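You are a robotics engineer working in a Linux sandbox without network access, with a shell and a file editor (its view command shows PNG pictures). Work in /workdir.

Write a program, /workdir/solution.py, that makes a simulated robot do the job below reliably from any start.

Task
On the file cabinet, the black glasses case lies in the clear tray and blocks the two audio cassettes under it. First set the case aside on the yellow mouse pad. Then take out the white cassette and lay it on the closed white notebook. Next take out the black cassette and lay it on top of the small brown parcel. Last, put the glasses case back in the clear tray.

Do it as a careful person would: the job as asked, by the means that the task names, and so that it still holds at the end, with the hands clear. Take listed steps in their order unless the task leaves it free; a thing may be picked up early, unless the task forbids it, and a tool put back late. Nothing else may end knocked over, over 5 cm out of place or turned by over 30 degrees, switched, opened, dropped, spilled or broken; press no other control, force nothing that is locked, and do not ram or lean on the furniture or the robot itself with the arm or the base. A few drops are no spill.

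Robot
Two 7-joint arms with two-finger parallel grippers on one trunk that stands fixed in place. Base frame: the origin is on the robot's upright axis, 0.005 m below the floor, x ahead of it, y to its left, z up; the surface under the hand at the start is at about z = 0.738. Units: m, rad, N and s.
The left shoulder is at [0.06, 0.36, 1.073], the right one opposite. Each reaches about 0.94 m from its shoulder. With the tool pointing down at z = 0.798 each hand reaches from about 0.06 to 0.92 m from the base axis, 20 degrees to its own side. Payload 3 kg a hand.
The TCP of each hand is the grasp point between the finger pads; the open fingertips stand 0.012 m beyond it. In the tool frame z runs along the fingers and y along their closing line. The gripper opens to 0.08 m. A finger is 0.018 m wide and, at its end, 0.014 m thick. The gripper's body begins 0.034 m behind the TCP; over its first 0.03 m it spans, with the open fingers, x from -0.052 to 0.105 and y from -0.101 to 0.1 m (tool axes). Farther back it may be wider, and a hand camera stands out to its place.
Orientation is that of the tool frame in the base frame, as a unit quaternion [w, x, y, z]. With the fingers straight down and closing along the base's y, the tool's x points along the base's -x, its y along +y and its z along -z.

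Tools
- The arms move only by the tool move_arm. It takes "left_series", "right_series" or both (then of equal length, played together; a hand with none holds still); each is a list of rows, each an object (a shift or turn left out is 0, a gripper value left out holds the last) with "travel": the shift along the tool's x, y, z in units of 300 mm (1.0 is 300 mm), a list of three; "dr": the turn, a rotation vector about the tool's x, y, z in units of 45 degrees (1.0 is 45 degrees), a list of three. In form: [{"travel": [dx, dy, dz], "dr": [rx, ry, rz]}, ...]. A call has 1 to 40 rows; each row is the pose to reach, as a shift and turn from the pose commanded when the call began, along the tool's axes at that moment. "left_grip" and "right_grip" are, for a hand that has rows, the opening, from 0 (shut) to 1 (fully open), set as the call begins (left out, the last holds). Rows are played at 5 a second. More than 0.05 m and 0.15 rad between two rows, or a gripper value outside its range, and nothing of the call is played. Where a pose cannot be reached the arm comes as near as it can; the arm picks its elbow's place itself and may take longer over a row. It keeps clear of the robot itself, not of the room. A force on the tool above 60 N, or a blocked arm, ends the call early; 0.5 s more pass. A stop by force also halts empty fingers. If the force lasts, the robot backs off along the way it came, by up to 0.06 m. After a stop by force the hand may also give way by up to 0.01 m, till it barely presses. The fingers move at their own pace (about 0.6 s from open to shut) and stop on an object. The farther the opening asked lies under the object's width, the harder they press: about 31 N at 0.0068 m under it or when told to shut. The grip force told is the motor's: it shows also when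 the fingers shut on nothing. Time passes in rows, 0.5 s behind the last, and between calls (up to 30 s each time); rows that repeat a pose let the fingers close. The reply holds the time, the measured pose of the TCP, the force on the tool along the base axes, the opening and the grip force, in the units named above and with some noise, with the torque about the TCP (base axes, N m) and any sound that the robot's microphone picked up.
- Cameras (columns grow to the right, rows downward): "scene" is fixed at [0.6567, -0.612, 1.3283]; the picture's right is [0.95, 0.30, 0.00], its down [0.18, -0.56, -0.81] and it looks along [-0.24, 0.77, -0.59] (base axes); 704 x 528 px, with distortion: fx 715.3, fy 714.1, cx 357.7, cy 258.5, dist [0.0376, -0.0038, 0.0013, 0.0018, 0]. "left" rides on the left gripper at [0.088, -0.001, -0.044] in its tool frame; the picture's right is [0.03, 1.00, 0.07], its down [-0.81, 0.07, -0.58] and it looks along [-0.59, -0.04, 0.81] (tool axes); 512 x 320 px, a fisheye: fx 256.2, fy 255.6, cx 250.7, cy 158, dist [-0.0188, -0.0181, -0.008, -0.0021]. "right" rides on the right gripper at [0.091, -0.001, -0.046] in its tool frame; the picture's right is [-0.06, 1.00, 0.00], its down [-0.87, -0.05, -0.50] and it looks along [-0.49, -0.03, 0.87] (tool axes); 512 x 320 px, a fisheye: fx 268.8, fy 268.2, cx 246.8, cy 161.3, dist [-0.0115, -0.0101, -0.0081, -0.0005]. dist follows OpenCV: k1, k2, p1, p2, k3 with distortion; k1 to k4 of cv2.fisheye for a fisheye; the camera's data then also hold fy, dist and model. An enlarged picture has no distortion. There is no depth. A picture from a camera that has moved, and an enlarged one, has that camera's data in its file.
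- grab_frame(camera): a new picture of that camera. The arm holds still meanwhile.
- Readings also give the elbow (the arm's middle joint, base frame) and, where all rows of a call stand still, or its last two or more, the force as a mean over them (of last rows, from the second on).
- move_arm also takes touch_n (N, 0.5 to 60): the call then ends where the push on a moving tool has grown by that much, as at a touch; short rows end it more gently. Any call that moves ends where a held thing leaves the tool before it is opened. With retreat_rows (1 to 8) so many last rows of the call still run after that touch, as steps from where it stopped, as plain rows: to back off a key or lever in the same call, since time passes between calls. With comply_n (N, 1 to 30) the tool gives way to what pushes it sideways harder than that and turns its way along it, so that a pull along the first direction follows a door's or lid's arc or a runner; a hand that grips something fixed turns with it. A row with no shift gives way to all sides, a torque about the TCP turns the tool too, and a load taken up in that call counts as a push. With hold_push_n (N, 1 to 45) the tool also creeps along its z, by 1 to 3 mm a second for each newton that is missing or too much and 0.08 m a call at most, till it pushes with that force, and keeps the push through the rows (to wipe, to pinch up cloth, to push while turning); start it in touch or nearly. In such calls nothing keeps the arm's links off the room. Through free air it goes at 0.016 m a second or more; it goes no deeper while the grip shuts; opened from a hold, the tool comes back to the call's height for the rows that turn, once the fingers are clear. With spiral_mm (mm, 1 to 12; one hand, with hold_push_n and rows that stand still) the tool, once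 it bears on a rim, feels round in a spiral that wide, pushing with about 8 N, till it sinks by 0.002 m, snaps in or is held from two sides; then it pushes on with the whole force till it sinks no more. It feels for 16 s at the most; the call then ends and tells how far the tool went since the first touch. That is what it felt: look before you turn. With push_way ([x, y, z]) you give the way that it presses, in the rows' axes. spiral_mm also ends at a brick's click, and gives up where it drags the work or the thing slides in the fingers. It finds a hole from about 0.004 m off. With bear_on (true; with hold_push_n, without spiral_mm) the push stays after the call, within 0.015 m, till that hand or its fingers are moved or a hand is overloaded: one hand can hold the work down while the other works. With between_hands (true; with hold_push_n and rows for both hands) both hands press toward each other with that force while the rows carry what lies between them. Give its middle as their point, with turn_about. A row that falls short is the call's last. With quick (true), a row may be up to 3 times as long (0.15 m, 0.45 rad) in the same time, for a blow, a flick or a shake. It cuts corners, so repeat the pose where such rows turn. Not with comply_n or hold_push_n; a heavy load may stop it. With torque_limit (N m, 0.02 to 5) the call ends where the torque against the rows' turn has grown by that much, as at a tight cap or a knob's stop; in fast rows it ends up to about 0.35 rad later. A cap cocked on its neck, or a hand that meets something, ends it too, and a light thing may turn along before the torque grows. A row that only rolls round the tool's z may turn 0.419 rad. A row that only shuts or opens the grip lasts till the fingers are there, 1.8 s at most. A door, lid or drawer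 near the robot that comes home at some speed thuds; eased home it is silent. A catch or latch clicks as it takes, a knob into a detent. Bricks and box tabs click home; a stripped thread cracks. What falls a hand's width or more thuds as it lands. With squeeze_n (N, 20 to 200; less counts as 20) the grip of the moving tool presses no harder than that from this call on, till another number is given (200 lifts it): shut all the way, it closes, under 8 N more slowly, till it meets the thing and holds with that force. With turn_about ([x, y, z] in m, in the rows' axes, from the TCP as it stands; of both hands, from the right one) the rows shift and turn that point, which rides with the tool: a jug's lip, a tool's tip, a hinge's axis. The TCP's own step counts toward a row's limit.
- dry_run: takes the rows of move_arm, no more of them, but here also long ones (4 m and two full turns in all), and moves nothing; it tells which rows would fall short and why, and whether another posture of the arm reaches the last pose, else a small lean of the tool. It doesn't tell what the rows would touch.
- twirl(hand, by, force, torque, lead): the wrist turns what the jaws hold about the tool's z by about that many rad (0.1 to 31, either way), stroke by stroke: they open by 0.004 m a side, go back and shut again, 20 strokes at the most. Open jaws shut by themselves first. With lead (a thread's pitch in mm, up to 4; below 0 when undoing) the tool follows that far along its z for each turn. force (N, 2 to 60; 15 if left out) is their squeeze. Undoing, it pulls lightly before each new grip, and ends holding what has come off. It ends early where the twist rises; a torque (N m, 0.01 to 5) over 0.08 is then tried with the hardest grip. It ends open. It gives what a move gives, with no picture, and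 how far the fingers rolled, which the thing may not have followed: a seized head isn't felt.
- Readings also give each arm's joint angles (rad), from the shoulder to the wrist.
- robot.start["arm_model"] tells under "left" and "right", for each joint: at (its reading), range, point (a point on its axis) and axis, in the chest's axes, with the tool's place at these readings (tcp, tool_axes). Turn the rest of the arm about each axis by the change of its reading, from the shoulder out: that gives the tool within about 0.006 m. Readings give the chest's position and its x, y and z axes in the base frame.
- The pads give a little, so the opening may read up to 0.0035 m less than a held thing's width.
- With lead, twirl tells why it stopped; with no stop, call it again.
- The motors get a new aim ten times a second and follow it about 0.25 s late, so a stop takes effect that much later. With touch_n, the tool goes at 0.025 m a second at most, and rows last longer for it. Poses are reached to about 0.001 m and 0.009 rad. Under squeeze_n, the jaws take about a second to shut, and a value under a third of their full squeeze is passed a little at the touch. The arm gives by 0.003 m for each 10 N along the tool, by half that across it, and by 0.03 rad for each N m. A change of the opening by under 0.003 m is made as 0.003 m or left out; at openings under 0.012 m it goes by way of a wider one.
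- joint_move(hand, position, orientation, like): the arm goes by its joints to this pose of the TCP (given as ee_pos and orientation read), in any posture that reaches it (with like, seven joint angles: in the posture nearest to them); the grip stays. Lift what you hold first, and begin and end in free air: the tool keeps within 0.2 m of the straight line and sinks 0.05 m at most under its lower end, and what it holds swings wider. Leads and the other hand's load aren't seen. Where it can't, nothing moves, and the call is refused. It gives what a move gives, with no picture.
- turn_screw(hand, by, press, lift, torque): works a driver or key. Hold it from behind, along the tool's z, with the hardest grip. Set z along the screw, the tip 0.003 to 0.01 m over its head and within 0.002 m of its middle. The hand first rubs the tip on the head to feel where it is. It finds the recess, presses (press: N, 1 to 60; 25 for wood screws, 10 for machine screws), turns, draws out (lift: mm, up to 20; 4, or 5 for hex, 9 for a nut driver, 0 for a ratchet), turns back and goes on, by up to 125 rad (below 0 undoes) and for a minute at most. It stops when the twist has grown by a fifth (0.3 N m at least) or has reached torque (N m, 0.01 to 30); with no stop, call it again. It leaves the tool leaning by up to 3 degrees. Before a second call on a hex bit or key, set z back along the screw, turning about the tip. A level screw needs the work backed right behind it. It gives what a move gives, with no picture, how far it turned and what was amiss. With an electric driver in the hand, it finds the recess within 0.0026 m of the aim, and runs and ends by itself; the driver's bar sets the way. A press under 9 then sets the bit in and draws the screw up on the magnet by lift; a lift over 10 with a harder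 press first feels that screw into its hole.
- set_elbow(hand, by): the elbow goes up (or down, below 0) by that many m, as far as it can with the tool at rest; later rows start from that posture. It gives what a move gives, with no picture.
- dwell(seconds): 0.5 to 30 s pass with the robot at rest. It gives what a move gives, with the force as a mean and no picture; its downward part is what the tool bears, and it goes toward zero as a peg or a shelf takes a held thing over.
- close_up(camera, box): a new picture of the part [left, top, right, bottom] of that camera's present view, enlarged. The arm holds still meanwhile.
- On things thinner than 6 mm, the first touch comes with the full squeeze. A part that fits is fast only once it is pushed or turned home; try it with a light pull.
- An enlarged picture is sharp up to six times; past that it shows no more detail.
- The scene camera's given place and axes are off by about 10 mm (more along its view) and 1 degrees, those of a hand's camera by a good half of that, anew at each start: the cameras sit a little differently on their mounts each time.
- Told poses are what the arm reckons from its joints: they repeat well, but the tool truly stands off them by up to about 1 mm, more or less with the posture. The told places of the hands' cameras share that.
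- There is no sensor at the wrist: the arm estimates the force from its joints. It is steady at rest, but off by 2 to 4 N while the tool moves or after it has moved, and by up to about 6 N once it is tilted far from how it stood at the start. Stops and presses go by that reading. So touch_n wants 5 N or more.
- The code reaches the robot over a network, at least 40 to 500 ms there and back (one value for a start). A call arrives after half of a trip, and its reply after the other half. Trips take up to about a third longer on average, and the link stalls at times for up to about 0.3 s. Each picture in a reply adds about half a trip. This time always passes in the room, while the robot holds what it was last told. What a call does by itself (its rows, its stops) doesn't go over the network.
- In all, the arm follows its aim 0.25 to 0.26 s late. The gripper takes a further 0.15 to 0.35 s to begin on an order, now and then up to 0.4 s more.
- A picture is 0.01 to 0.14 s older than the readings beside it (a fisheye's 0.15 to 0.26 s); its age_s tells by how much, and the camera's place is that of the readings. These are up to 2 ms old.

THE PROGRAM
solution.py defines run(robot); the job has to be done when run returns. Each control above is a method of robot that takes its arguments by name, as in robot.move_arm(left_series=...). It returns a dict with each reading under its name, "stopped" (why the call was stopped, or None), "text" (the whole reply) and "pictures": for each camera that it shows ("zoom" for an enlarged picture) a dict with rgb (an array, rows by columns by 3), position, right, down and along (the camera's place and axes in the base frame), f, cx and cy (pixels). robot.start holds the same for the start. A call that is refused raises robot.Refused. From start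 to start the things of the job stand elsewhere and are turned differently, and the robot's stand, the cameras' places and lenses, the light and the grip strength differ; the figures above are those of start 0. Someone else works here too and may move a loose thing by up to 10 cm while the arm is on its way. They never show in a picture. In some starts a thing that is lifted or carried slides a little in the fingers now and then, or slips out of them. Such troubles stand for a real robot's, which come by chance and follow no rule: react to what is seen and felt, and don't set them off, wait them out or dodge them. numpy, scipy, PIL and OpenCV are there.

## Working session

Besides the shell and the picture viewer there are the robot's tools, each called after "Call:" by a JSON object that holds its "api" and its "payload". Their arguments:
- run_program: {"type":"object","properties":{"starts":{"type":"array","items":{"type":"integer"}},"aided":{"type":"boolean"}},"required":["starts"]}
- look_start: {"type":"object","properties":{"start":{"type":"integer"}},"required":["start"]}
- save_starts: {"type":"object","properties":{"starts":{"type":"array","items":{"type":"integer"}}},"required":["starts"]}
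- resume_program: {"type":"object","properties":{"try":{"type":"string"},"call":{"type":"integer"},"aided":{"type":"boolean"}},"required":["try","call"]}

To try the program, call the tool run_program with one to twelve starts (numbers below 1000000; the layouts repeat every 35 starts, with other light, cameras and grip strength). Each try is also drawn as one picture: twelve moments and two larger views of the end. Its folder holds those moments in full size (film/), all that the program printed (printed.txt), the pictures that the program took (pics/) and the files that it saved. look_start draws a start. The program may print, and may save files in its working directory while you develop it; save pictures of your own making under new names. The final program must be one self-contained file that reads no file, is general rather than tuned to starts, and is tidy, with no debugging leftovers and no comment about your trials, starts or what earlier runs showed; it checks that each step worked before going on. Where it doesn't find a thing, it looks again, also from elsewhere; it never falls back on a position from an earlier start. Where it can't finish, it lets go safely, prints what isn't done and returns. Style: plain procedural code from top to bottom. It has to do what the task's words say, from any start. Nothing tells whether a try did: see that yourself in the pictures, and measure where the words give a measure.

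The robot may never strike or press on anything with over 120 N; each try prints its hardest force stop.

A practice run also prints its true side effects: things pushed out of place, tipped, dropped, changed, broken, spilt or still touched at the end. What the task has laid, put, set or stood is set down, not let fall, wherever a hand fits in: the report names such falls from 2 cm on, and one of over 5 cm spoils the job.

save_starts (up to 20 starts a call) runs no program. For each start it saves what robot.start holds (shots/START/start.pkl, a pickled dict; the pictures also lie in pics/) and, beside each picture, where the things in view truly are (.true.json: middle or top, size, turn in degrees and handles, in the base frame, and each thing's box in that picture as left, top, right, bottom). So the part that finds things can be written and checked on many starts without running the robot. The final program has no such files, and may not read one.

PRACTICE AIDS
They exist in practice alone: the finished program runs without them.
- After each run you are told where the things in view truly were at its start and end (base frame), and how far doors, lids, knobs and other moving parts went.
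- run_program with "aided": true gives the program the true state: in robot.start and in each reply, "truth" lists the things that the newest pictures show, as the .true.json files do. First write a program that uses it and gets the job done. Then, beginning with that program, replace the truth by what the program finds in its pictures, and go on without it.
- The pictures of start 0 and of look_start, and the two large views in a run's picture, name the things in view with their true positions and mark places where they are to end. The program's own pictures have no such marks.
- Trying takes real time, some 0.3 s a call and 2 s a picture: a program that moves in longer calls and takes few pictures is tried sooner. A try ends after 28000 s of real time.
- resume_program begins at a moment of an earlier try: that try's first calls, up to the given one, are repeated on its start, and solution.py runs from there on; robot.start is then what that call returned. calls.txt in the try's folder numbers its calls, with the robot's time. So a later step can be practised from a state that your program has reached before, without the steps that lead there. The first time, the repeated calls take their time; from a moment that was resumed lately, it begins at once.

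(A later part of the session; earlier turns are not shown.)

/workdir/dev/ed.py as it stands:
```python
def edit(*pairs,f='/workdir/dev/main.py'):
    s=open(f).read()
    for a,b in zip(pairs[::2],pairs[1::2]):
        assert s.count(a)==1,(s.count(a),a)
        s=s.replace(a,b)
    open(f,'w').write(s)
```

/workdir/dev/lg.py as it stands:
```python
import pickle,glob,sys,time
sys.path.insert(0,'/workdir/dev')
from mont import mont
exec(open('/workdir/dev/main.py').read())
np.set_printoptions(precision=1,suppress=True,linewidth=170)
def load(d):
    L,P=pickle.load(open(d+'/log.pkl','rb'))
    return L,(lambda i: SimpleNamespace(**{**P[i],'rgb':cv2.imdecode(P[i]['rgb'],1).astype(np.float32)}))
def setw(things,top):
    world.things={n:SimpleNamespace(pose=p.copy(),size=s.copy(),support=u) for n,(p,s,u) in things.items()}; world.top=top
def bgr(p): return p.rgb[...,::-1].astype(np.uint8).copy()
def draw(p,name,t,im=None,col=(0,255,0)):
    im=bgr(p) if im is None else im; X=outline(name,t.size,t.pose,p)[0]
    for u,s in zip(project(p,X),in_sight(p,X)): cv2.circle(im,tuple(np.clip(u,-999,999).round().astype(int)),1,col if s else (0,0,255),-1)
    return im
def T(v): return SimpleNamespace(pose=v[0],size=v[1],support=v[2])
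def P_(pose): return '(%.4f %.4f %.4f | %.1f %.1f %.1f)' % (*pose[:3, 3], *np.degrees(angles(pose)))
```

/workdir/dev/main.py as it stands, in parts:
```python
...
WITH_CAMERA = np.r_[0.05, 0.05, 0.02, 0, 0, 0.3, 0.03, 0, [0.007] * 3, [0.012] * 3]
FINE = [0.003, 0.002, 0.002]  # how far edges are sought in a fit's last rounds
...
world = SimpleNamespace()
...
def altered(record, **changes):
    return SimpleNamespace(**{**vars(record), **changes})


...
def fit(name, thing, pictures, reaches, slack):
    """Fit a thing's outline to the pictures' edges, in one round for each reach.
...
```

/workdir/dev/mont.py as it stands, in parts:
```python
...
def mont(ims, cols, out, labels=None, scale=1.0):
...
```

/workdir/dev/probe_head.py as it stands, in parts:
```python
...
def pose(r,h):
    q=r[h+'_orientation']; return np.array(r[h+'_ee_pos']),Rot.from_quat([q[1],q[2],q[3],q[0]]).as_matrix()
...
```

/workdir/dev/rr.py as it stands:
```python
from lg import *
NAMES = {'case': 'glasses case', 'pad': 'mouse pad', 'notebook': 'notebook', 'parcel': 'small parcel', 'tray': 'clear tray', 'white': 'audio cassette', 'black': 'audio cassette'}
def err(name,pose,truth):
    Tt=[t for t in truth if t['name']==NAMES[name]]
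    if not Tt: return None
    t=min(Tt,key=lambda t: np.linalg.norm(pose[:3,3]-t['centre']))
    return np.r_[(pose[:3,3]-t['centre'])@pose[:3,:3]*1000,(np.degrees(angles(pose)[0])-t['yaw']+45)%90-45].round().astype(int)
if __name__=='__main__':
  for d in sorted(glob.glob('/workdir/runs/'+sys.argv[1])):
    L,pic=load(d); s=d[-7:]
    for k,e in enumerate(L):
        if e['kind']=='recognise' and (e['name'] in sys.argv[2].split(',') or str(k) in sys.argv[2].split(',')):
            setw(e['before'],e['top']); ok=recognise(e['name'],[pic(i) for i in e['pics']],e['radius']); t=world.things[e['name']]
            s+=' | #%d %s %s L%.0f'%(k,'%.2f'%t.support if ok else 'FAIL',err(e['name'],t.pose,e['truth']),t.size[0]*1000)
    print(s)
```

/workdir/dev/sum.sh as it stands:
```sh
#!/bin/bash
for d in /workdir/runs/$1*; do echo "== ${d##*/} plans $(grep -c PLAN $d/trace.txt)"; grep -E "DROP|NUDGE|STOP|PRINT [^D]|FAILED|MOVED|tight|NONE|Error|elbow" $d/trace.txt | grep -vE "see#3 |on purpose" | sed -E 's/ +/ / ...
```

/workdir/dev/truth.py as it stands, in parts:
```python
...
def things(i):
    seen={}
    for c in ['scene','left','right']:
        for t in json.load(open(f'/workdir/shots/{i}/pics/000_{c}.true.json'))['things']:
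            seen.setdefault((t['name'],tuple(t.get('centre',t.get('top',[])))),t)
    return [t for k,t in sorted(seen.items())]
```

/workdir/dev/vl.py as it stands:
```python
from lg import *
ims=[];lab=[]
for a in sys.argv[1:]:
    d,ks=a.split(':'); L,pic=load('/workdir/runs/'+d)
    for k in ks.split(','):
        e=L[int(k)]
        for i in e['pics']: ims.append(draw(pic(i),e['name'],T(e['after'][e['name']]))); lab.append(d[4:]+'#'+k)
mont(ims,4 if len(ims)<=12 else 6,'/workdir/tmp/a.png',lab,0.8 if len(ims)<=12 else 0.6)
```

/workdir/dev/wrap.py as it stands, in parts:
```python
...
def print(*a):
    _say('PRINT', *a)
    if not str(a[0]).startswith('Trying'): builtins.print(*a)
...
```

Call:
{"api": "run_program", "payload": {"starts": [70,71,72,73,74,75,76,79], "aided": true}}

```text
start 70: the program ran to its end; ended at 798 s after 503 calls; force stops 0; side effects: cassette was dropped, not set down; audio cassette was let fall 15 cm into its place; picture: runs/023_start70/film.png
truly, at the start (base frame, m): glasses case middle [0.698, -0.035, 0.787], turned -133.0 degrees; mouse pad middle [0.451, -0.049, 0.74], turned -43.0 degrees; audio cassette middle [0.698, -0.035, 0.763], turned -133.0 degrees; notebook middle [0.522, 0.121, 0.745], turned -124.0 degrees; audio cassette middle [0.698, -0.035, 0.752], turned -133.0 degrees; small parcel middle [0.638, 0.243, 0.768], turned -50.0 degrees; clear tray middle [0.698, -0.036, 0.762], turned -43.0 degrees; supplement bottle middle [0.752, 0.328, 0.791], turned -123.0 degrees; writing pad middle [0.673, -0.08, 0.74], turned -43.0 degrees; supplement bottle middle [0.86, 0.217, 0.791], turned 170.0 degrees; supplement bottle middle [0.891, 0.095, 0.791], turned 145.0 degrees
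truly, at the end (base frame, m): glasses case middle [0.448, -0.057, 0.76], turned 134.0 degrees; mouse pad middle [0.451, -0.049, 0.74], turned -43.0 degrees; audio cassette middle [0.52, 0.118, 0.757], turned 146.0 degrees; notebook middle [0.523, 0.121, 0.745], turned -124.0 degrees; audio cassette middle [0.685, -0.034, 0.752], turned -144.0 degrees; small parcel middle [0.638, 0.243, 0.768], turned -50.0 degrees; clear tray middle [0.676, -0.014, 0.762], turned -43.0 degrees
Stopped: the black cassette is nowhere to be seen.
Not done: black cassette to the parcel; glasses case to the tray

start 71: the program ran to its end; ended at 661 s after 401 calls; force stops 0; side effects: none; picture: runs/023_start71/film.png
truly, at the start (base frame, m): glasses case middle [0.748, 0.109, 0.777], turned -130.0 degrees; mouse pad middle [0.502, 0.081, 0.729], turned -40.0 degrees; audio cassette middle [0.748, 0.109, 0.752], turned -130.0 degrees; notebook middle [0.549, 0.252, 0.734], turned -127.0 degrees; audio cassette middle [0.748, 0.109, 0.741], turned -130.0 degrees; small parcel middle [0.659, 0.39, 0.758], turned -25.0 degrees; clear tray middle [0.748, 0.109, 0.752], turned -40.0 degrees; supplement bottle middle [0.768, 0.523, 0.775], turned -85.0 degrees; conditioner bottle flip lid middle [0.849, 0.314, 0.928], turned to -0.0 degrees (shut 0.0, open 150.0); writing pad middle [0.725, 0.063, 0.73], turned -40.0 degrees; supplement bottle middle [0.848, 0.455, 0.775], turned 54.0 degrees; conditioner bottle middle [0.849, 0.314, 0.825], turned 97.0 degrees
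truly, at the end (base frame, m): glasses case middle [0.768, 0.094, 0.755], turned -134.0 degrees; mouse pad middle [0.502, 0.081, 0.729], turned -40.0 degrees; audio cassette middle [0.555, 0.279, 0.746], turned -52.0 degrees; notebook middle [0.557, 0.281, 0.734], turned -127.0 degrees; audio cassette middle [0.66, 0.39, 0.793], turned -25.0 degrees; small parcel middle [0.659, 0.39, 0.758], turned -25.0 degrees; clear tray middle [0.765, 0.1, 0.752], turned -44.0 degrees
truly, parts that move: conditioner bottle flip lid turns from 0 (shut) to 150 (open) degrees: -0 at the start, -0 to -0 on the way, -0 at the end
Done: the cassettes lie on the notebook and the parcel, and the glasses case is back in the tray.

start 72: the program ran to its end; ended at 548 s after 391 calls; force stops 0; side effects: none; picture: runs/023_start72/film.png
truly, at the start (base frame, m): glasses case middle [0.804, -0.095, 0.778], turned -137.0 degrees; mouse pad middle [0.557, -0.095, 0.732], turned -47.0 degrees; audio cassette middle [0.804, -0.095, 0.754], turned -137.0 degrees; notebook middle [0.644, 0.063, 0.736], turned -155.0 degrees; audio cassette middle [0.804, -0.095, 0.743], turned -137.0 degrees; small parcel middle [0.756, 0.176, 0.76], turned -59.0 degrees; clear tray middle [0.802, -0.098, 0.753], turned -47.0 degrees; writing pad middle [0.777, -0.139, 0.732], turned -47.0 degrees
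truly, at the end (base frame, m): glasses case middle [0.803, -0.099, 0.756], turned -138.0 degrees; mouse pad middle [0.557, -0.095, 0.732], turned -47.0 degrees; audio cassette middle [0.642, 0.062, 0.748], turned -155.0 degrees; notebook middle [0.644, 0.063, 0.736], turned -155.0 degrees; audio cassette middle [0.756, 0.175, 0.796], turned 121.0 degrees; small parcel middle [0.756, 0.176, 0.76], turned -59.0 degrees; clear tray middle [0.802, -0.097, 0.753], turned -47.0 degrees; fabric bundle middle [0.405, 0.736, 1.153], turned -49.0 degrees; fabric bundle middle [0.405, 0.738, 1.133], turned -45.0 degrees; fabric bundle middle [0.404, 0.738, 1.113], turned -47.0 degrees
Done: the cassettes lie on the notebook and the parcel, and the glasses case is back in the tray.

start 73: the program ran to its end; ended at 682 s after 470 calls; force stops 0; side effects: none; picture: runs/023_start73/film.png
truly, at the start (base frame, m): glasses case middle [0.826, -0.072, 0.782], turned -137.0 degrees; mouse pad middle [0.479, -0.029, 0.733], turned -88.0 degrees; audio cassette middle [0.826, -0.071, 0.756], turned -137.0 degrees; notebook middle [0.668, 0.078, 0.737], turned -145.0 degrees; audio cassette middle [0.826, -0.071, 0.745], turned -137.0 degrees; small parcel middle [0.812, 0.17, 0.761], turned -166.0 degrees; clear tray middle [0.827, -0.07, 0.756], turned -47.0 degrees; succulent middle [0.61, -0.257, 0.784], turned -167.0 degrees; writing pad middle [0.799, -0.115, 0.733], turned -47.0 degrees; supplement bottle middle [0.764, 0.304, 0.778], turned -63.0 degrees
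truly, at the end (base frame, m): glasses case middle [0.838, -0.077, 0.76], turned 53.0 degrees; mouse pad middle [0.479, -0.029, 0.733], turned -88.0 degrees; audio cassette middle [0.665, 0.076, 0.749], turned -145.0 degrees; notebook middle [0.668, 0.08, 0.737], turned -145.0 degrees; audio cassette middle [0.811, 0.17, 0.797], turned -151.0 degrees; small parcel middle [0.812, 0.17, 0.761], turned -166.0 degrees; clear tray middle [0.841, -0.082, 0.756], turned -39.0 degrees; fabric bundle middle [0.356, 0.693, 1.154], turned -49.0 degrees; fabric bundle middle [0.355, 0.695, 1.134], turned -45.0 degrees; fabric bundle middle [0.355, 0.695, 1.114], turned -47.0 degrees
Done: the cassettes lie on the notebook and the parcel, and the glasses case is back in the tray.

start 74: the program ran to its end; ended at 211 s after 113 calls; force stops 0; side effects: none; picture: runs/023_start74/film.png
truly, at the start (base frame, m): glasses case middle [0.745, -0.167, 0.774], turned -138.0 degrees; mouse pad middle [0.498, -0.159, 0.725], turned -48.0 degrees; audio cassette middle [0.745, -0.167, 0.748], turned -138.0 degrees; notebook middle [0.572, -0.005, 0.729], turned -150.0 degrees; audio cassette middle [0.745, -0.167, 0.737], turned -138.0 degrees; small parcel middle [0.7, 0.118, 0.753], turned -59.0 degrees; clear tray middle [0.746, -0.166, 0.748], turned -48.0 degrees; writing pad middle [0.717, -0.21, 0.725], turned -48.0 degrees
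truly, at the end (base frame, m): glasses case middle [0.745, -0.167, 0.774], turned -138.0 degrees; mouse pad middle [0.498, -0.159, 0.725], turned -48.0 degrees; audio cassette middle [0.745, -0.167, 0.748], turned -138.0 degrees; notebook middle [0.572, -0.005, 0.729], turned -150.0 degrees; audio cassette middle [0.745, -0.167, 0.737], turned -138.0 degrees; small parcel middle [0.7, 0.118, 0.753], turned -59.0 degrees; clear tray middle [0.746, -0.166, 0.748], turned -48.0 degrees; fabric bundle middle [0.369, 0.675, 1.146], turned -50.0 degrees; fabric bundle middle [0.369, 0.677, 1.126], turned -47.0 degrees; fabric bundle middle [0.369, 0.677, 1.106], turned -49.0 degrees
Stopped: the right camera could not be set up on the mouse pad.
Not done: glasses case to the mouse pad; white cassette to the notebook; black cassette to the parcel; glasses case to the tray

start 75: the program ran to its end; ended at 521 s after 248 calls; force stops 0; side effects: none; picture: runs/023_start75/film.png
truly, at the start (base frame, m): glasses case middle [0.676, -0.169, 0.79], turned 176.0 degrees; mouse pad middle [0.422, 0.114, 0.743], turned 48.0 degrees; audio cassette middle [0.676, -0.169, 0.765], turned 176.0 degrees; notebook middle [0.679, 0.058, 0.748], turned -177.0 degrees; audio cassette middle [0.676, -0.169, 0.754], turned 176.0 degrees; small parcel middle [0.867, -0.009, 0.771], turned -71.0 degrees; clear tray middle [0.674, -0.169, 0.764], turned -94.0 degrees; writing pad middle [0.625, -0.178, 0.743], turned -94.0 degrees
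truly, at the end (base frame, m): glasses case middle [0.425, 0.111, 0.763], turned -132.0 degrees; mouse pad middle [0.422, 0.114, 0.743], turned 48.0 degrees; audio cassette middle [0.552, -0.075, 0.749], turned 179.0 degrees; notebook middle [0.68, 0.06, 0.748], turned -178.0 degrees; audio cassette middle [0.673, -0.171, 0.754], turned -179.0 degrees; small parcel middle [0.867, -0.009, 0.771], turned -71.0 degrees; clear tray middle [0.672, -0.173, 0.764], turned -88.0 degrees
truly, parts that move: junior shampoo bottle flip lid turns from 0 (shut) to 150 (open) degrees: -0 at the start, -0 to -0 on the way, -0 at the end
Stopped: the white cassette could not be brought to the notebook.
Not done: white cassette to the notebook; black cassette to the parcel; glasses case to the tray

start 76: the program ran to its end; ended at 741 s after 435 calls; force stops 0; side effects: none; picture: runs/023_start76/film.png
truly, at the start (base frame, m): glasses case middle [0.861, -0.055, 0.787], turned -133.0 degrees; mouse pad middle [0.524, -0.075, 0.739], turned 72.0 degrees; audio cassette middle [0.861, -0.055, 0.762], turned -133.0 degrees; notebook middle [0.661, 0.136, 0.744], turned 138.0 degrees; audio cassette middle [0.861, -0.055, 0.751], turned -133.0 degrees; small parcel middle [0.893, 0.202, 0.768], turned -143.0 degrees; clear tray middle [0.861, -0.056, 0.761], turned -43.0 degrees; junior shampoo bottle flip lid middle [0.674, -0.257, 0.938], turned to -0.0 degrees (shut 0.0, open 150.0); junior shampoo bottle middle [0.674, -0.257, 0.835], turned -18.0 degrees; writing pad middle [0.836, -0.1, 0.74], turned -43.0 degrees
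truly, at the end (base frame, m): glasses case middle [0.862, -0.061, 0.765], turned -137.0 degrees; mouse pad middle [0.524, -0.075, 0.739], turned 72.0 degrees; audio cassette middle [0.658, 0.137, 0.756], turned -131.0 degrees; notebook middle [0.661, 0.136, 0.744], turned 138.0 degrees; audio cassette middle [0.893, 0.204, 0.803], turned 172.0 degrees; small parcel middle [0.893, 0.202, 0.768], turned -143.0 degrees; clear tray middle [0.858, -0.057, 0.761], turned -44.0 degrees; fabric bundle middle [0.363, 0.698, 1.161], turned -45.0 degrees; fabric bundle middle [0.362, 0.7, 1.141], turned -42.0 degrees; fabric bundle middle [0.362, 0.7, 1.121], turned -43.0 degrees; junior shampoo bottle flip lid middle [0.674, -0.257, 0.938], turned to -0.0 degrees (shut 0.0, open 150.0)
truly, parts that move: junior shampoo bottle flip lid turns from 0 (shut) to 150 (open) degrees: -0 at the start, -0 to -0 on the way, -0 at the end
Done: the cassettes lie on the notebook and the parcel, and the glasses case is back in the tray.

start 79: the program ran to its end; ended at 294 s after 195 calls; force stops 0; side effects: cassette was dropped, not set down; audio cassette was let fall 5 cm into its place; picture: runs/023_start79/film.png
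truly, at the start (base frame, m): glasses case middle [0.755, -0.026, 0.778], turned -137.0 degrees; mouse pad middle [0.507, -0.024, 0.729], turned -47.0 degrees; audio cassette middle [0.755, -0.026, 0.753], turned -137.0 degrees; notebook middle [0.576, 0.127, 0.734], turned -125.0 degrees; audio cassette middle [0.755, -0.026, 0.742], turned -137.0 degrees; small parcel middle [0.799, 0.196, 0.758], turned 0.0 degrees; clear tray middle [0.756, -0.025, 0.752], turned -47.0 degrees; writing pad middle [0.727, -0.07, 0.73], turned -47.0 degrees; supplement bottle middle [0.633, 0.305, 0.781], turned 92.0 degrees; supplement bottle middle [0.713, 0.373, 0.775], turned 110.0 degrees
truly, at the end (base frame, m): glasses case middle [0.503, -0.025, 0.751], turned 133.0 degrees; mouse pad middle [0.507, -0.024, 0.729], turned -47.0 degrees; audio cassette middle [0.682, 0.037, 0.736], turned -134.0 degrees; notebook middle [0.576, 0.127, 0.734], turned -125.0 degrees; audio cassette middle [0.756, -0.029, 0.742], turned -136.0 degrees; small parcel middle [0.799, 0.196, 0.758], turned 0.0 degrees; clear tray middle [0.758, -0.03, 0.752], turned -45.0 degrees; fabric bundle middle [0.313, 0.763, 1.151], turned -49.0 degrees; fabric bundle middle [0.313, 0.765, 1.131], turned -46.0 degrees; fabric bundle middle [0.312, 0.765, 1.111], turned -47.0 degrees
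Stopped: the white cassette could not be brought to the notebook.
Not done: white cassette to the notebook; black cassette to the parcel; glasses case to the tray
```

```bash
cd /workdir/dev && ./sum.sh 023 70 | grep -v "NONE\|DROP" | sed -E 's/ERR \[[^]]*\] yaw -?[0-9]+//; s/ 0\.0000 \|/ |/; s/ 0.0 0.0\).*/)/'
```

```text
== 023_start70 plans 19
 154.6 see#15 case 0.86 (0.6358 -0.0211 0.7951 | 43.2 5.7 37.8) MOVED 0.029  tilt 36
 257.1 see#36 white 0.99 (0.6550 -0.0072 0.7754 | -134.1 -0.2 -26.7) MOVED 0.044  tilt 27
 278.8  white cassette again: the fingers did not get round the white cassette
 296.6  white cassette again: the fingers did not get round the white cassette
 315.7  white cassette again: the fingers did not get round the white cassette
 331.3 STOP short 20 (0.6613 -0.0186 0.8611 | -133.3 0.1 -25.6) (0.6782 -0.0294 0.8555 | -133.2 -0.1 -25.8) [0.621, 1.309, -0
 331.3  white cassette again: the left arm fell short
 356.6  white cassette again: the fingers did not get round the white cassette
 374.8  white cassette again: the fingers did not get round the white cassette
 401.8  white cassette again: the fingers did not get round the white cassette
 428.2  white cassette again: the fingers did not get round the white cassette
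 443.7 STOP short 20 (0.6687 -0.0105 0.8589 | -133.6 -0.3 -25.1) (0.6809 -0.0171 0.8559 | -133.5 -0.1 -25.1) [0.616, 1.332, -
 443.7  white cassette again: the left arm fell short
 449.8 STOP short 3 (0.6533 -0.0296 0.8592 | -133.4 0.3 -25.8) (0.6633 -0.0360 0.8556 | -133.3 0.2 -25.8) [0.641, 1.339, -0.1
 449.8  white cassette again: the left arm fell short
 475.3  white cassette again: the fingers did not get round the white cassette
 580.1 see#104 black 0.97 (0.6655 0.1417 0.7654 | -133.0 -0.3 -53.0) MOVED 0.064  tilt 53
 618.7 NUDGE tipped over
 618.7 see#108 black 0.98 (0.6628 -0.0029 0.8380 | -133.8 -0.1 -58.1) MOVED 0.069  tilt 58
 625.9 see#112 black FAILED (0.6628 -0.0029 0.8380 | -133.8 -0.1 -58.1)  tilt 180
 625.9 see#113 black FAILED (0.6628 -0.0029 0.8380 | -133.8 -0.1 -58.1)  tilt 180
 638.2 see#114 black FAILED (0.6628 -0.0029 0.8380 | -133.8 -0.1 -58.1)  tilt 180
 649.2 see#115 black FAILED (0.6628 -0.0029 0.8380 | -133.8 -0.1 -58.1)  tilt 180
 665.8 see#116 black FAILED (0.6628 -0.0029 0.8380 | -133.8 -0.1 -58.1)  tilt 180
 676.5 see#117 black FAILED (0.6628 -0.0029 0.8380 | -133.8 -0.1 -58.1)  tilt 180
 689.6 elbow [0.157, 0.374, 0.539] None
 695.0 see#118 black FAILED (0.6628 -0.0029 0.8380 | -133.8 -0.1 -58.1)  tilt 180
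 714.7 elbow [0.173, 0.367, 0.513] None
 719.2 elbow [-0.216, 0.264, 0.555] None
 720.3 see#119 black FAILED (0.6628 -0.0029 0.8380 | -133.8 -0.1 -58.1)  tilt 180
 750.6 see#120 black FAILED (0.6628 -0.0029 0.8380 | -133.8 -0.1 -58.1)  tilt 180
 774.8 see#121 black FAILED (0.6628 -0.0029 0.8380 | -133.8 -0.1 -58.1)  tilt 180
 774.8 PRINT Stopped: the black cassette is nowhere to be seen.
 774.8 PRINT Not done: black cassette to the parcel; glasses case to the tray
== 023_start71 plans 11
 175.3 see#15 case 0.90 (0.6175 0.1050 0.7501 | -134.9 -1.5 0.0) MOVED 0.073  tilt 2
 247.1 see#27 notebook 0.97 (0.5549 0.2794 0.7342 | -37.3)
 281.1 see#31 white 0.99 (0.6641 0.1789 0.7339 | -129.0 -0.6 -0.4) MOVED 0.069  tilt 0
 281.1 NUDGE 8 (-0.1149 0.0000 | 28.6)
 320.5 see#35 white 0.99 (0.7367 0.2699 0.7332 | -100.3 -0.2 -0.3) MOVED 0.116  tilt 0
 344.9 tight 0.005
 429.8 see#51 black 0.99 (0.6763 0.3388 0.7938 | -134.1 -0.5 -0.1) MOVED 0.025  tilt 0
 458.0 see#56 black 0.99 (0.7065 0.2278 0.7342 | -127.3 -0.6 -0.4) MOVED 0.087  tilt 0
 458.0 NUDGE 8 (-0.0293 0.0078 | 28.6)
 491.9 see#60 black 0.98 (0.7293 0.2465 0.7337 | -99.1 -0.2 0.1) MOVED 0.030  tilt 0
 603.1 see#76 case 0.95 (0.7167 0.0704 0.7753 | 148.1 -19.2 0.0) MOVED 0.060  tilt 19
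== 023_start72 plans 10
 121.8 see#10 case 0.98 (0.8033 -0.0945 0.7795 | -137.0 -0.2 0.0) MOVED 0.022  tilt 0
 150.5 see#15 case 0.87 (0.7817 -0.1044 0.7799 | -134.6 -4.0 -0.0) MOVED 0.030  tilt 4
 239.5 see#31 white 0.97 (0.7307 -0.0213 0.7462 | -151.2 0.7 -15.9) MOVED 0.060  tilt 15
 239.5 NUDGE 8 (0.0198 -0.0343 | -0.0)
 269.9 see#35 white 0.98 (0.6998 -0.0045 0.7490 | -148.4 0.1 0.2) MOVED 0.035  tilt 0
 405.3 see#58 black 0.98 (0.7747 0.0539 0.7431 | -154.5 -8.1 -0.1) MOVED 0.083  tilt 8
 500.2 see#74 case 0.97 (0.7702 -0.1068 0.7754 | 134.7 -19.0 0.0) MOVED 0.037  tilt 20
== 023_start73 plans 14
 156.8 see#15 case 0.88 (0.7195 -0.0443 0.7686 | -137.4 3.4 48.6) MOVED 0.047  tilt 64
 156.8 see#17 tray 0.67 (0.8036 -0.0792 0.7555 | -42.9)
 156.8 NUDGE 2 (0.0018 -0.0350 | -0.0)
 180.6 see#19 case 0.87 (0.7239 -0.0511 0.7571 | -133.8 1.5 0.0) MOVED 0.014  tilt 15
 180.6 see#21 tray 0.67 (0.8003 -0.0986 0.7555 | -131.9)
 180.6 NUDGE 8 (0.0995 -0.0575 | -57.3)
 212.3 see#23 case 0.95 (0.6179 -0.0846 0.7559 | 170.6 0.5 0.0) MOVED 0.111  tilt 0
 225.5 STOP call 140  2 (left hand): the held thing left the tool; the comman []
 228.3  glasses case again: the fingers did not get round the glasses case
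 316.5 STOP call 209  5 (right hand): the held thing left the tool; the comma []
 318.2  white cassette again:  5 (right hand): the held thing left the tool; the commanded pose is now the measured one
 323.6 see#44 white 0.99 (0.8320 -0.0781 0.7567 | -135.9 -0.1 0.2) MOVED 0.054  tilt 0
 423.1 see#64 tray 0.67 (0.8831 -0.0697 0.7555 | -40.3)
 450.0 STOP call 305  4 (left hand): the held thing left the tool; the comman []
 451.5  black cassette again:  4 (left hand): the held thing left the tool; the commanded pose is now the measured one
 457.0 see#67 black 0.82 (0.6639 0.0758 0.7634 | -146.4 -1.9 -0.6) MOVED 0.054  tilt 0
 457.0 see#69 tray 0.73 (0.8405 -0.0769 0.7555 | 48.1)
 493.8 see#74 black FAILED (0.8120 0.1708 0.7953 | -151.2 -0.1 -0.4)  tilt 0
 565.9 see#84 case 0.95 (0.7097 -0.0575 0.7589 | 69.2 -2.7 0.0) MOVED 0.057  tilt 15
 565.9 NUDGE 8 (-0.0343 0.0198 | -28.6)
 596.2 see#88 case 0.95 (0.6861 -0.0839 0.7569 | 44.8 -1.9 -0.0) MOVED 0.036  tilt 0
== 023_start74 plans 0
 80.2 elbow [0.026, 0.377, 0.62] None
 85.0 elbow [-0.168, -0.066, 0.529] None
 91.1 elbow [0.141, -0.22, 0.511] None
 134.4 elbow [0.079, -0.253, 0.595] None
 144.7 elbow [-0.173, 0.115, 0.538] None
 166.9 see#5 pad 1.00 (0.5119 -0.1649 0.7395 | -48.9)
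 203.0 PRINT Stopped: the right camera could not be set up on the mouse pad.
 203.0 PRINT Not done: glasses case to the mouse pad; white cassette to the notebook; black cassette to the parcel; glasses c
== 023_start75 plans 9
 201.1 see#15 case 0.92 (0.6031 -0.0744 0.7683 | 176.4 0.7 37.2) MOVED 0.053  tilt 47
 201.1 NUDGE 2 (0.0006 -0.0350 | -0.0)
 230.0 NUDGE 2 (-0.0002 -0.0350 | -0.0)
 262.9 NUDGE 8 (0.0517 0.0000 | -0.0)
 294.1 see#27 case 0.91 (0.5501 -0.0793 0.7612 | -179.4 0.2 0.0) MOVED 0.052  tilt 15
 422.4 see#43 white 0.99 (0.7008 -0.0785 0.7498 | 179.2 -0.7 3.1) MOVED 0.075  tilt 3
 422.4 NUDGE 8 (0.1500 0.0000 | -0.0)
 471.4 see#47 white 0.83 (0.7160 -0.1421 0.7085 | 176.6 7.9 -53.5) MOVED 0.077  tilt 0
 471.4 NUDGE 2 (-0.0900 0.0000 | -0.0)
 513.3 PRINT Stopped: the white cassette could not be brought to the notebook.
 513.3 PRINT Not done: white cassette to the notebook; black cassette to the parcel; glasses case to the tray
== 023_start76 plans 11
 185.4 see#15 case 0.96 (0.7892 -0.0625 0.7968 | -166.7 -8.6 0.0) MOVED 0.025  tilt 13
 225.5 see#22 case FAILED (0.5296 -0.0758 0.7616 | -108.1 0.4 0.1)  tilt 15
 236.5 see#23 case 0.94 (0.4469 -0.0507 0.7583 | -106.6 0.6 0.0) MOVED 0.086  tilt 15
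 343.2 see#39 white FAILED (0.8232 -0.0192 0.8119 | -133.3)
 349.9 see#40 white 0.99 (0.8217 -0.0178 0.7745 | -133.5 0.2 -68.1) MOVED 0.038  tilt 68
 387.8 NUDGE tipped over
 387.8 see#44 white 0.98 (0.6492 0.1439 0.7549 | -132.0 -0.0 0.1) MOVED 0.031  tilt 0
 487.1 tight 0.004
 621.8 tight 0.004
 636.8 see#78 case 0.91 (0.7754 -0.0615 0.7998 | -108.5 0.4 0.0) MOVED 0.019  tilt 2
== 023_start79 plans 5
 157.3 see#15 case 0.96 (0.7347 -0.0257 0.7798 | -155.6 0.3 -0.0) MOVED 0.034  tilt 0
 250.3 STOP call 166  10 (right hand): the held thing left the tool; the comm []
 252.7  white cassette again:  10 (right hand): the held thing left the tool; the commanded pose is now the measured one
 258.0 see#31 white 0.98 (0.6822 0.0365 0.7361 | -133.7 -0.7 3.1) MOVED 0.067  tilt 3
 258.0 NUDGE 0 [] 1.4s
 287.8 PRINT Stopped: the white cassette could not be brought to the notebook.
 287.8 PRINT Not done: white cassette to the notebook; black cassette to the parcel; glasses case to the tray
```

```bash
cd /workdir/runs; grep -v elbow 023_start74/trace.txt | cut -c1-150; grep -h calib 02*/trace.txt 017*/trace.txt 011*/trace.txt | awk '{print $3":"$4}' | sort -t: -k2 -n | head -16 | tr '\n' ' '; cd ../dev; cat > cal.py <<'E'
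from rr import *
L,pic=load('/workdir/runs/023_start74')
e=L[2]; setw(e['after'],e['top']); i0=e['pics'][0]; i1=L[3]['pics'][0]
P=[pic(i) for i in range(i0,i1)]
pad,ch=fit('pad',world.things['pad'],P,[0.03,0.03,0.015,0.008]+FINE,WITH_CAMERA); print(pad.support,pad.size,P_(ch))
mont([draw(altered(p,pose=p.pose@ch),'pad',pad) for p in P],4,'/workdir/tmp/a.png',[str(i) for i in range(len(P))],0.8)
E
python cal.py
```

```text
  34.7   see#2 pad 0.99 (0.4958 -0.1785 0.7395 | -48.8 0.0 0.0) L 0.194  ERR [ 13 -14  14] yaw -1 tilt 0
  75.7 calib 8 0.924 (0.0045 0.0012 0.0020 | -0.0 0.5 -0.2) ERR [ 2 -2  0] yaw -0 tilt 0
  81.4   see#3 pad 1.00 (0.5025 -0.1668 0.7395 | -48.9 0.0 0.0) L 0.196 MOVED 0.013 ERR [ 9 -2 14] yaw -1 tilt 0
 117.4 calib 8 0.929 (0.0049 0.0027 0.0001 | 0.1 0.4 0.1) ERR [ 1 -1  0] yaw -1 tilt 0
 124.3   see#4 pad 1.00 (0.4946 -0.1616 0.7395 | -48.9 0.0 0.0) L 0.196  ERR [ 0 -4 14] yaw -1 tilt 0
 161.3 calib 8 0.920 (0.0048 0.0019 -0.0010 | 0.0 0.4 -0.1) ERR [ 2 -1  0] yaw -1 tilt 0
 166.9   see#5 pad 1.00 (0.5119 -0.1649 0.7395 | -48.9 0.0 0.0) L 0.195 MOVED 0.018 ERR [14  7 14] yaw -1 tilt 0
 203.0 calib 8 0.929 (0.0048 0.0021 -0.0000 | 0.0 0.5 -0.1) ERR [ 2 -1  0] yaw -1 tilt 0
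 203.0 PRINT Stopped: the right camera could not be set up on the mouse pad.
 203.0 PRINT Not done: glasses case to the mouse pad; white cassette to the notebook; black cassette to the parcel; glasses case to the tray
 211.0 cpu 10.687608179
8:0.920 8:0.924 8:0.929 8:0.929 8:0.950 8:0.981 8:0.983 8:0.986 8:0.987 8:0.987 7:0.988 7:0.988 7:0.988 7:0.988 8:0.988 7:0.989 0.9268628817068972 [0.2 0.1 0. ] (0.0045 0.0012 0.0019 | -0.0 0.5 -0.2)
```

View /workdir/tmp/a.png

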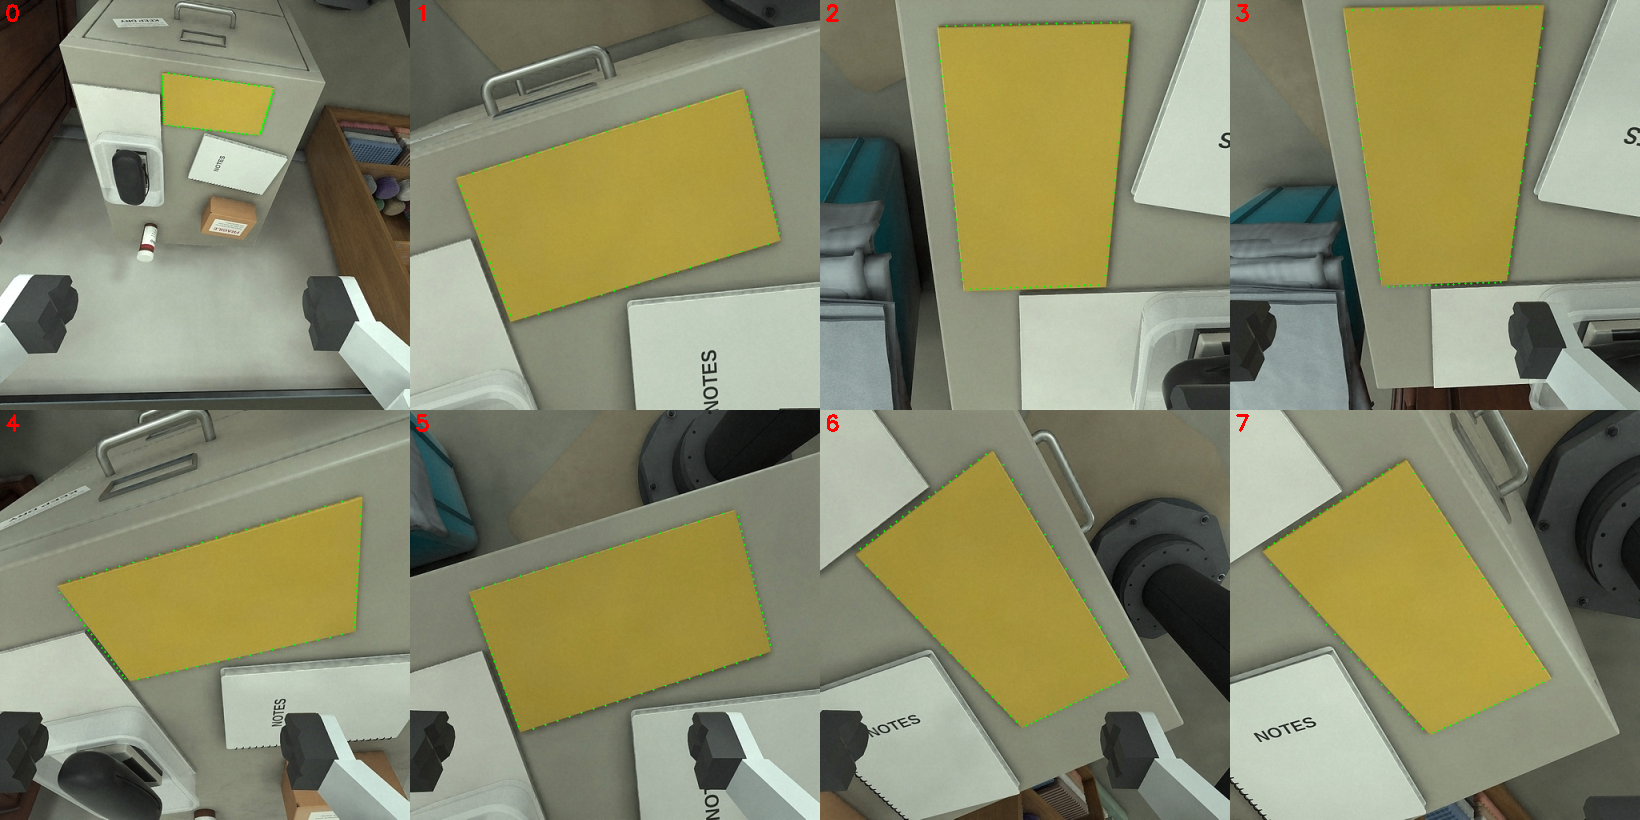

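```bash
cd /workdir/dev; cat > cal2.py <<'E'
from rr import *
import json
np.set_printoptions(precision=4)
S={}
for f in sorted(glob.glob('/workdir/shots/*/pics/*.true.json')):
    j=json.load(open(f)); j=j if isinstance(j,list) else j.get('things',j)
    for t in j:
        if t['name'] in ('mouse pad','small parcel','clear tray','notebook'): S.setdefault(t['name'],{})[f.split('/')[3]]=t['size']
for n,v in S.items():
    a=np.array([sorted(x)[::-1] for x in v.values()]); print(n,len(a),a.min(0),a.max(0),np.sort(a[:,0]/a[:,1]).round(2))
for d in ('023_start74','023_start70','011_start39'):
    L,pic=load('/workdir/runs/'+d); print(d,[t['size'] for t in L[2]['truth'] if t['name']=='mouse pad'])
E
python cal2.py; grep calib ../runs/*/trace.txt | grep " 0.9[0-7]"
```

```text
mouse pad 20 [0.186 0.102 0.003] [0.205 0.113 0.003] [1.81 1.81 1.81 1.81 1.81 1.82 1.82 1.82 1.82 1.82 1.82 1.82 1.82 1.82 1.82 1.82 1.82 1.82 1.83 1.83]
notebook 20 [0.194 0.143 0.012] [0.208 0.155 0.013] [1.28 1.29 1.29 1.3  1.3  1.31 1.31 1.32 1.32 1.34 1.34 1.36 1.38 1.39 1.39 1.4  1.4  1.41 1.41 1.42]
small parcel 20 [0.13 0.1  0.06] [0.13 0.1  0.06] [1.3 1.3 1.3 1.3 1.3 1.3 1.3 1.3 1.3 1.3 1.3 1.3 1.3 1.3 1.3 1.3 1.3 1.3 1.3 1.3]
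clear tray 20 [0.177 0.121 0.037] [0.195 0.133 0.041] [1.46 1.46 1.46 1.46 1.46 1.46 1.46 1.46 1.46 1.46 1.46 1.46 1.46 1.46 1.46 1.47 1.47 1.47 1.47 1.47]
023_start74 [[0.204, 0.112, 0.003]]
023_start70 [[0.195, 0.107, 0.003]]
011_start39 [[0.204, 0.112, 0.003]]
../runs/023_start73/trace.txt:  65.1 calib 8 0.950 (0.0079 -0.0001 0.0032 | -0.3 -0.5 0.8) ERR [-1 -1  0] yaw 1 tilt 0
../runs/023_start74/trace.txt:  75.7 calib 8 0.924 (0.0045 0.0012 0.0020 | -0.0 0.5 -0.2) ERR [ 2 -2  0] yaw -0 tilt 0
../runs/023_start74/trace.txt: 117.4 calib 8 0.929 (0.0049 0.0027 0.0001 | 0.1 0.4 0.1) ERR [ 1 -1  0] yaw -1 tilt 0
../runs/023_start74/trace.txt: 161.3 calib 8 0.920 (0.0048 0.0019 -0.0010 | 0.0 0.4 -0.1) ERR [ 2 -1  0] yaw -1 tilt 0
../runs/023_start74/trace.txt: 203.0 calib 8 0.929 (0.0048 0.0021 -0.0000 | 0.0 0.5 -0.1) ERR [ 2 -1  0] yaw -1 tilt 0
```

```bash
cd /workdir/dev; cat > cal.py <<'E'
from rr import *
np.set_printoptions(precision=2)
for d in ('023_start74','023_start73','023_start70','023_start72'):
    L,pic=load('/workdir/runs/'+d)
    e=L[2]; setw(e['after'],e['top']); i0=e['pics'][0]; i1=L[3]['pics'][0]
    P=[pic(i) for i in range(i0,i1)]
    pad,ch=fit('pad',world.things['pad'],P,[0.03,0.03,0.015,0.008]+FINE,WITH_CAMERA); print(d,pad.support,pad.size*1000,P_(ch))
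    Q=[altered(p,pose=p.pose@ch) for p in P]
    print(np.array([fit('pad',pad,[q],[0.002],np.zeros(14))[0].support for q in Q]))
    for nm,idx in (('tilt',[3,4]),):
        s=WITH_CAMERA.copy(); s[idx]=0.02; r,c=fit('pad',pad,Q,[0.008]+FINE,s); print(nm,'%.3f'%r.support,P_(r.pose),P_(c))
    for f in (0.97,0.985,1.015,1.03):
        r,c=fit('pad',pad,[altered(q,focal=q.focal*f) for q in Q],[0.008,0.005]+FINE,WITH_CAMERA); print(f,'%.3f'%r.support,r.size*1000,P_(c),err('pad',r.pose,e['truth']))
    for a in (0.97,0.985,1.015,1.03):
        r,c=fit('pad',altered(pad,size=pad.size*[1,a,1]),Q,[0.008,0.005]+FINE,WITH_CAMERA); print('asp',a,'%.3f'%r.support,end=' ')
    print()
E
python cal.py
```

```text
023_start74 0.9268628817068972 [200.47 110.     3.08] (0.0045 0.0012 0.0019 | -0.0 0.5 -0.2)
[0.98 0.92 0.89 0.9  0.89 0.97 0.96 0.9 ]
tilt 0.928 (0.4980 -0.1613 0.7246 | -48.4 0.1 -0.2) (-0.0001 -0.0001 -0.0002 | 0.0 0.0 -0.0)
0.97 0.890 [204.73 112.34   3.15] (-0.0004 -0.0014 0.0028 | 0.2 0.0 -0.2) [ 2 -2 -1 -1]
0.985 0.913 [202.37 111.04   3.11] (-0.0002 -0.0010 0.0019 | 0.1 0.0 -0.1) [ 2 -2 -1 -1]
1.015 0.926 [199.28 109.35   3.07] (0.0001 0.0010 -0.0027 | -0.1 0.0 0.1) [ 2 -1  0  0]
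1.03 0.913 [197.69 108.47   3.04] (0.0002 0.0019 -0.0047 | -0.2 0.0 0.3) [ 2 -1  1  0]
asp 0.97 0.851 asp 0.985 0.907 asp 1.015 0.902 asp 1.03 0.840 
023_start73 0.9497034964795045 [203.93 111.9    3.14] (0.0078 -0.0001 0.0033 | -0.3 -0.5 0.8)
[0.95 0.96 0.94 0.94 0.91 0.98 0.97 0.95]
tilt 0.951 (0.4780 -0.0280 0.7330 | -87.0 -0.2 -0.0) (0.0002 0.0000 0.0005 | -0.2 -0.0 0.0)
0.97 0.942 [209.54 114.98   3.22] (0.0014 -0.0007 0.0008 | 0.2 -0.2 -0.1) [-1 -2  0  1]
0.985 0.951 [206.46 113.29   3.18] (0.0008 -0.0003 0.0008 | 0.0 -0.1 -0.0) [-1 -1  0  1]
1.015 0.943 [200.98 110.28   3.09] (-0.0004 0.0004 0.0001 | -0.2 0.1 0.1) [-1 -1  0  1]
1.03 0.932 [198.41 108.87   3.05] (-0.0008 0.0005 -0.0001 | -0.2 0.1 0.1) [-1 -1  0  1]
asp 0.97 0.863 asp 0.985 0.929 asp 1.015 0.917 asp 1.03 0.845 
023_start70 0.9856594310693897 [193.37 106.11   2.97] (0.0007 -0.0038 -0.0047 | 0.0 0.5 0.5)
[0.99 0.98 0.97 1.   0.99 1.   0.97 0.99]
tilt 0.987 (0.4509 -0.0495 0.7396 | -43.5 0.1 -0.2) (-0.0000 0.0001 -0.0000 | 0.0 0.0 0.0)
0.97 0.942 [197.82 108.55   3.04] (0.0008 -0.0007 0.0012 | -0.1 -0.2 -0.1) [ 0 -1  0  0]
0.985 0.971 [195.3  107.17   3.  ] (0.0005 -0.0005 0.0011 | -0.0 -0.1 -0.0) [ 0 -1  0 -1]
1.015 0.977 [191.74 105.21   2.95] (-0.0006 0.0007 -0.0017 | -0.0 0.1 0.1) [ 0  0  0 -1]
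1.03 0.951 [189.83 104.16   2.92] (-0.0011 0.0012 -0.0027 | 0.1 0.2 0.1) [ 0  0  0 -1]
asp 0.97 0.877 asp 0.985 0.955 asp 1.015 0.959 asp 1.03 0.885 
023_start72 0.9878772850121763 [185.68 101.89   2.86] (-0.0007 0.0022 -0.0052 | 0.3 0.1 0.4)
[0.98 0.97 0.99 0.99 0.99 1.   0.98 0.99]
tilt 0.990 (0.5565 -0.0938 0.7314 | -47.0 0.2 -0.2) (0.0000 0.0001 -0.0006 | 0.2 -0.0 0.0)
0.97 0.986 [191.48 105.07   2.95] (0.0003 -0.0006 -0.0003 | 0.1 -0.1 -0.1) [-1  0 -1  0]
0.985 0.990 [188.75 103.57   2.9 ] (0.0001 -0.0003 -0.0005 | 0.2 -0.0 -0.0) [-1  0 -1  0]
1.015 0.984 [183.65 100.77   2.83] (-0.0001 0.0004 -0.0009 | 0.2 0.0 0.1) [-1  0 -1  0]
1.03 0.976 [181.29  99.47   2.79] (-0.0003 0.0007 -0.0013 | 0.2 0.1 0.1) [-1  0 -1  0]
asp 0.97 0.890 asp 0.985 0.961 asp 1.015 0.962 asp 1.03 0.892 
```

```bash
cd /workdir/dev; python - <<'E'
from ed import edit
edit("pad.support > 0.93","pad.support > 0.8")
E
python tv.py 023_start79:34 023_start75:46 023_start70:39; cp ../tmp/a.png ../tmp/b.png; python vl.py 023_start79:31 023_start75:47 023_start70:40,108 023_start73:17,21; python - <<'E'
import cv2,numpy as np
a=cv2.imread('/workdir/tmp/a.png'); b=cv2.imread('/workdir/tmp/b.png'); b=cv2.resize(b,(a.shape[1],int(b.shape[0]*a.shape[1]/b.shape[1])))
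cv2.imwrite('/workdir/tmp/a.png',cv2.resize(np.vstack([b,a]),None,fx=0.8,fy=0.8,interpolation=cv2.INTER_AREA))
E
cd ../runs; awk '$1>257 && $1<335 || $1>475 && $1<510|| $1>579 && $1<620' 023_start70/trace.txt | grep  "PLAN\|feel\|grip\|STOP" | cut -c1-270 | sed 's/white notebook//; s/ the force on th/F/'; awk '$1>200 && $1<240' 023_start76/trace.txt | cut -c1-140
```

```text
023_start79 34 white (0.6822 0.0365 0.7361 | -133.7 -0.7 3.1) top 0.7284 none 0 [] 1.6s
023_start75 46 white (0.7008 -0.0785 0.7498 | 179.2 -0.7 3.1) top 0.7418 none 8 (0.1500 0.0000 0.0000 | -0.0 0.0 0.0) 1.9s
023_start70 39 white (0.6550 -0.0072 0.7754 | -134.1 -0.2 -26.7) top 0.7381 plan 2 (-0.0002 0.0350 0.0000 | 0.0 0.0 0.0) 0.2s
 257.1 PLAN#39  right call 187 (0.0000 0.0000 0.0095 | 180.0 0.0 0.0) cost 4.55 0.16 room -0.008 0.023 finger 0.0100 0.2s
 276.2   feel [ 0.9 -0.   1.8] 
 278.8   feel [ 2.6 -0.4  5.7] F
 283.0 PLAN#44  right call 205 (0.0100 -0.0000 0.0095 | 180.0 0.0 0.0) cost 4.37 0.17 room -0.007 0.024 finger 0.0099 0.2s
 294.4   feel [ 0.1 -0.1  1.4] 
 296.6   feel [ 1.5 -0.3  4.8] 
 300.6 PLAN#49  right call 222 (0.0000 0.0000 0.0107 | 180.0 11.5 0.0) cost 4.50 0.15 room -0.007 0.020 finger 0.0102 0.3s
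 312.3   feel [ 2.  -0.1  2.8] 
 315.7   feel [ 3.3 -0.   5.2] F
 320.0 PLAN#54  left call 239 (0.0000 0.0000 0.0095 | 0.0 0.0 0.0) cost 4.52 0.00 room -0.006 0.022 finger 0.0090 0.3s
 331.3 STOP short 20 (0.6613 -0.0186 0.8611 | -133.3 0.1 -25.6) (0.6782 -0.0294 0.8555 | -133.2 -0.1 -25.8) [0.621, 1.309, -0.133, 0.452, 0.042, 1.824, -1.765] 't: 331.3\n' '0]]'
 334.5 PLAN#58  right call 250 (0.0000 0.0000 0.0107 | 180.0 -11.5 0.0) cost 4.35 0.18 room -0.007 0.025 finger 0.0101 0.2s
 475.3   feel [ 2.1 -1.4  4.6] F
 479.7 PLAN#91  left call 360 (0.0100 -0.0000 0.0095 | 180.0 0.0 0.0) cost 3.47 0.00 room -0.004 0.025 finger 0.0075 0.3s
 500.0   feel [0.8 0.  0.7] 
 502.8   feel [ 1.2 -0.9  2.9] 
 504.8   grip 0.0624 of 0.0640 force 63.3 call 371
 580.1 PLAN#107 NONE black call 430
 601.2   feel [0.2 0.  0.4] 
 612.3   feel [ 1.  -0.1  9.4] F
 618.7 PLAN#111 black parcel right call 448 (0.0100 -0.0000 0.0107 | 180.0 -11.5 0.0) cost 1.90 0.27 room 0.000 0.048 finger 0.0302 0.2s
 201.0   feel [ 0.5 -0.3  0.3] 
 203.9   feel [-0.3 -0.1 -0.4] 
 206.0   grip 0.0591 of 0.0596 force 50.3 call 115
 206.0   carry height 0.073
 211.0   see#20 pad 1.00 (0.5241 -0.0745 0.7389 | 72.1 0.0 0.0) L 0.195  ERR [1 0 0] yaw 0 tilt 0
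 211.0   aim#21 0.65 (-0.0013 -0.0047 -0.0001 | 0.2 0.1 -8.3) w 0.0591 ERR [-2  0 -1] yaw 1 tilt 11
 220.0   feel [ 0.4  0.  13.8]  the force on th
 225.5   see#22 case FAILED (0.5296 -0.0758 0.7616 | -108.1 0.4 0.1) L 0.154  ERR [-2 87  4] yaw -1 tilt 15
 236.5   see#23 case 0.94 (0.4469 -0.0507 0.7583 | -106.6 0.6 0.0) L 0.154 MOVED 0.086 ERR [-1  1  1] yaw 0 tilt 15
 236.5   see#24 pad 0.99 (0.5241 -0.0747 0.7389 | 71.9 0.0 0.0) L 0.195  ERR [0 0 0] yaw -0 tilt 0
 236.5   see#25 tray 0.83 (0.8582 -0.0541 0.7609 | 47.3 0.0 0.0) L 0.198  ERR [0 3 0] yaw 0 tilt 0
 236.5 PLAN#26 case pad right call 136 (0.0000 -0.0050 0.0020 | 180.0 0.0 0.0) cost 0.04 0.05 room 0.053 0.054 finger 0.0088 0.1s
```

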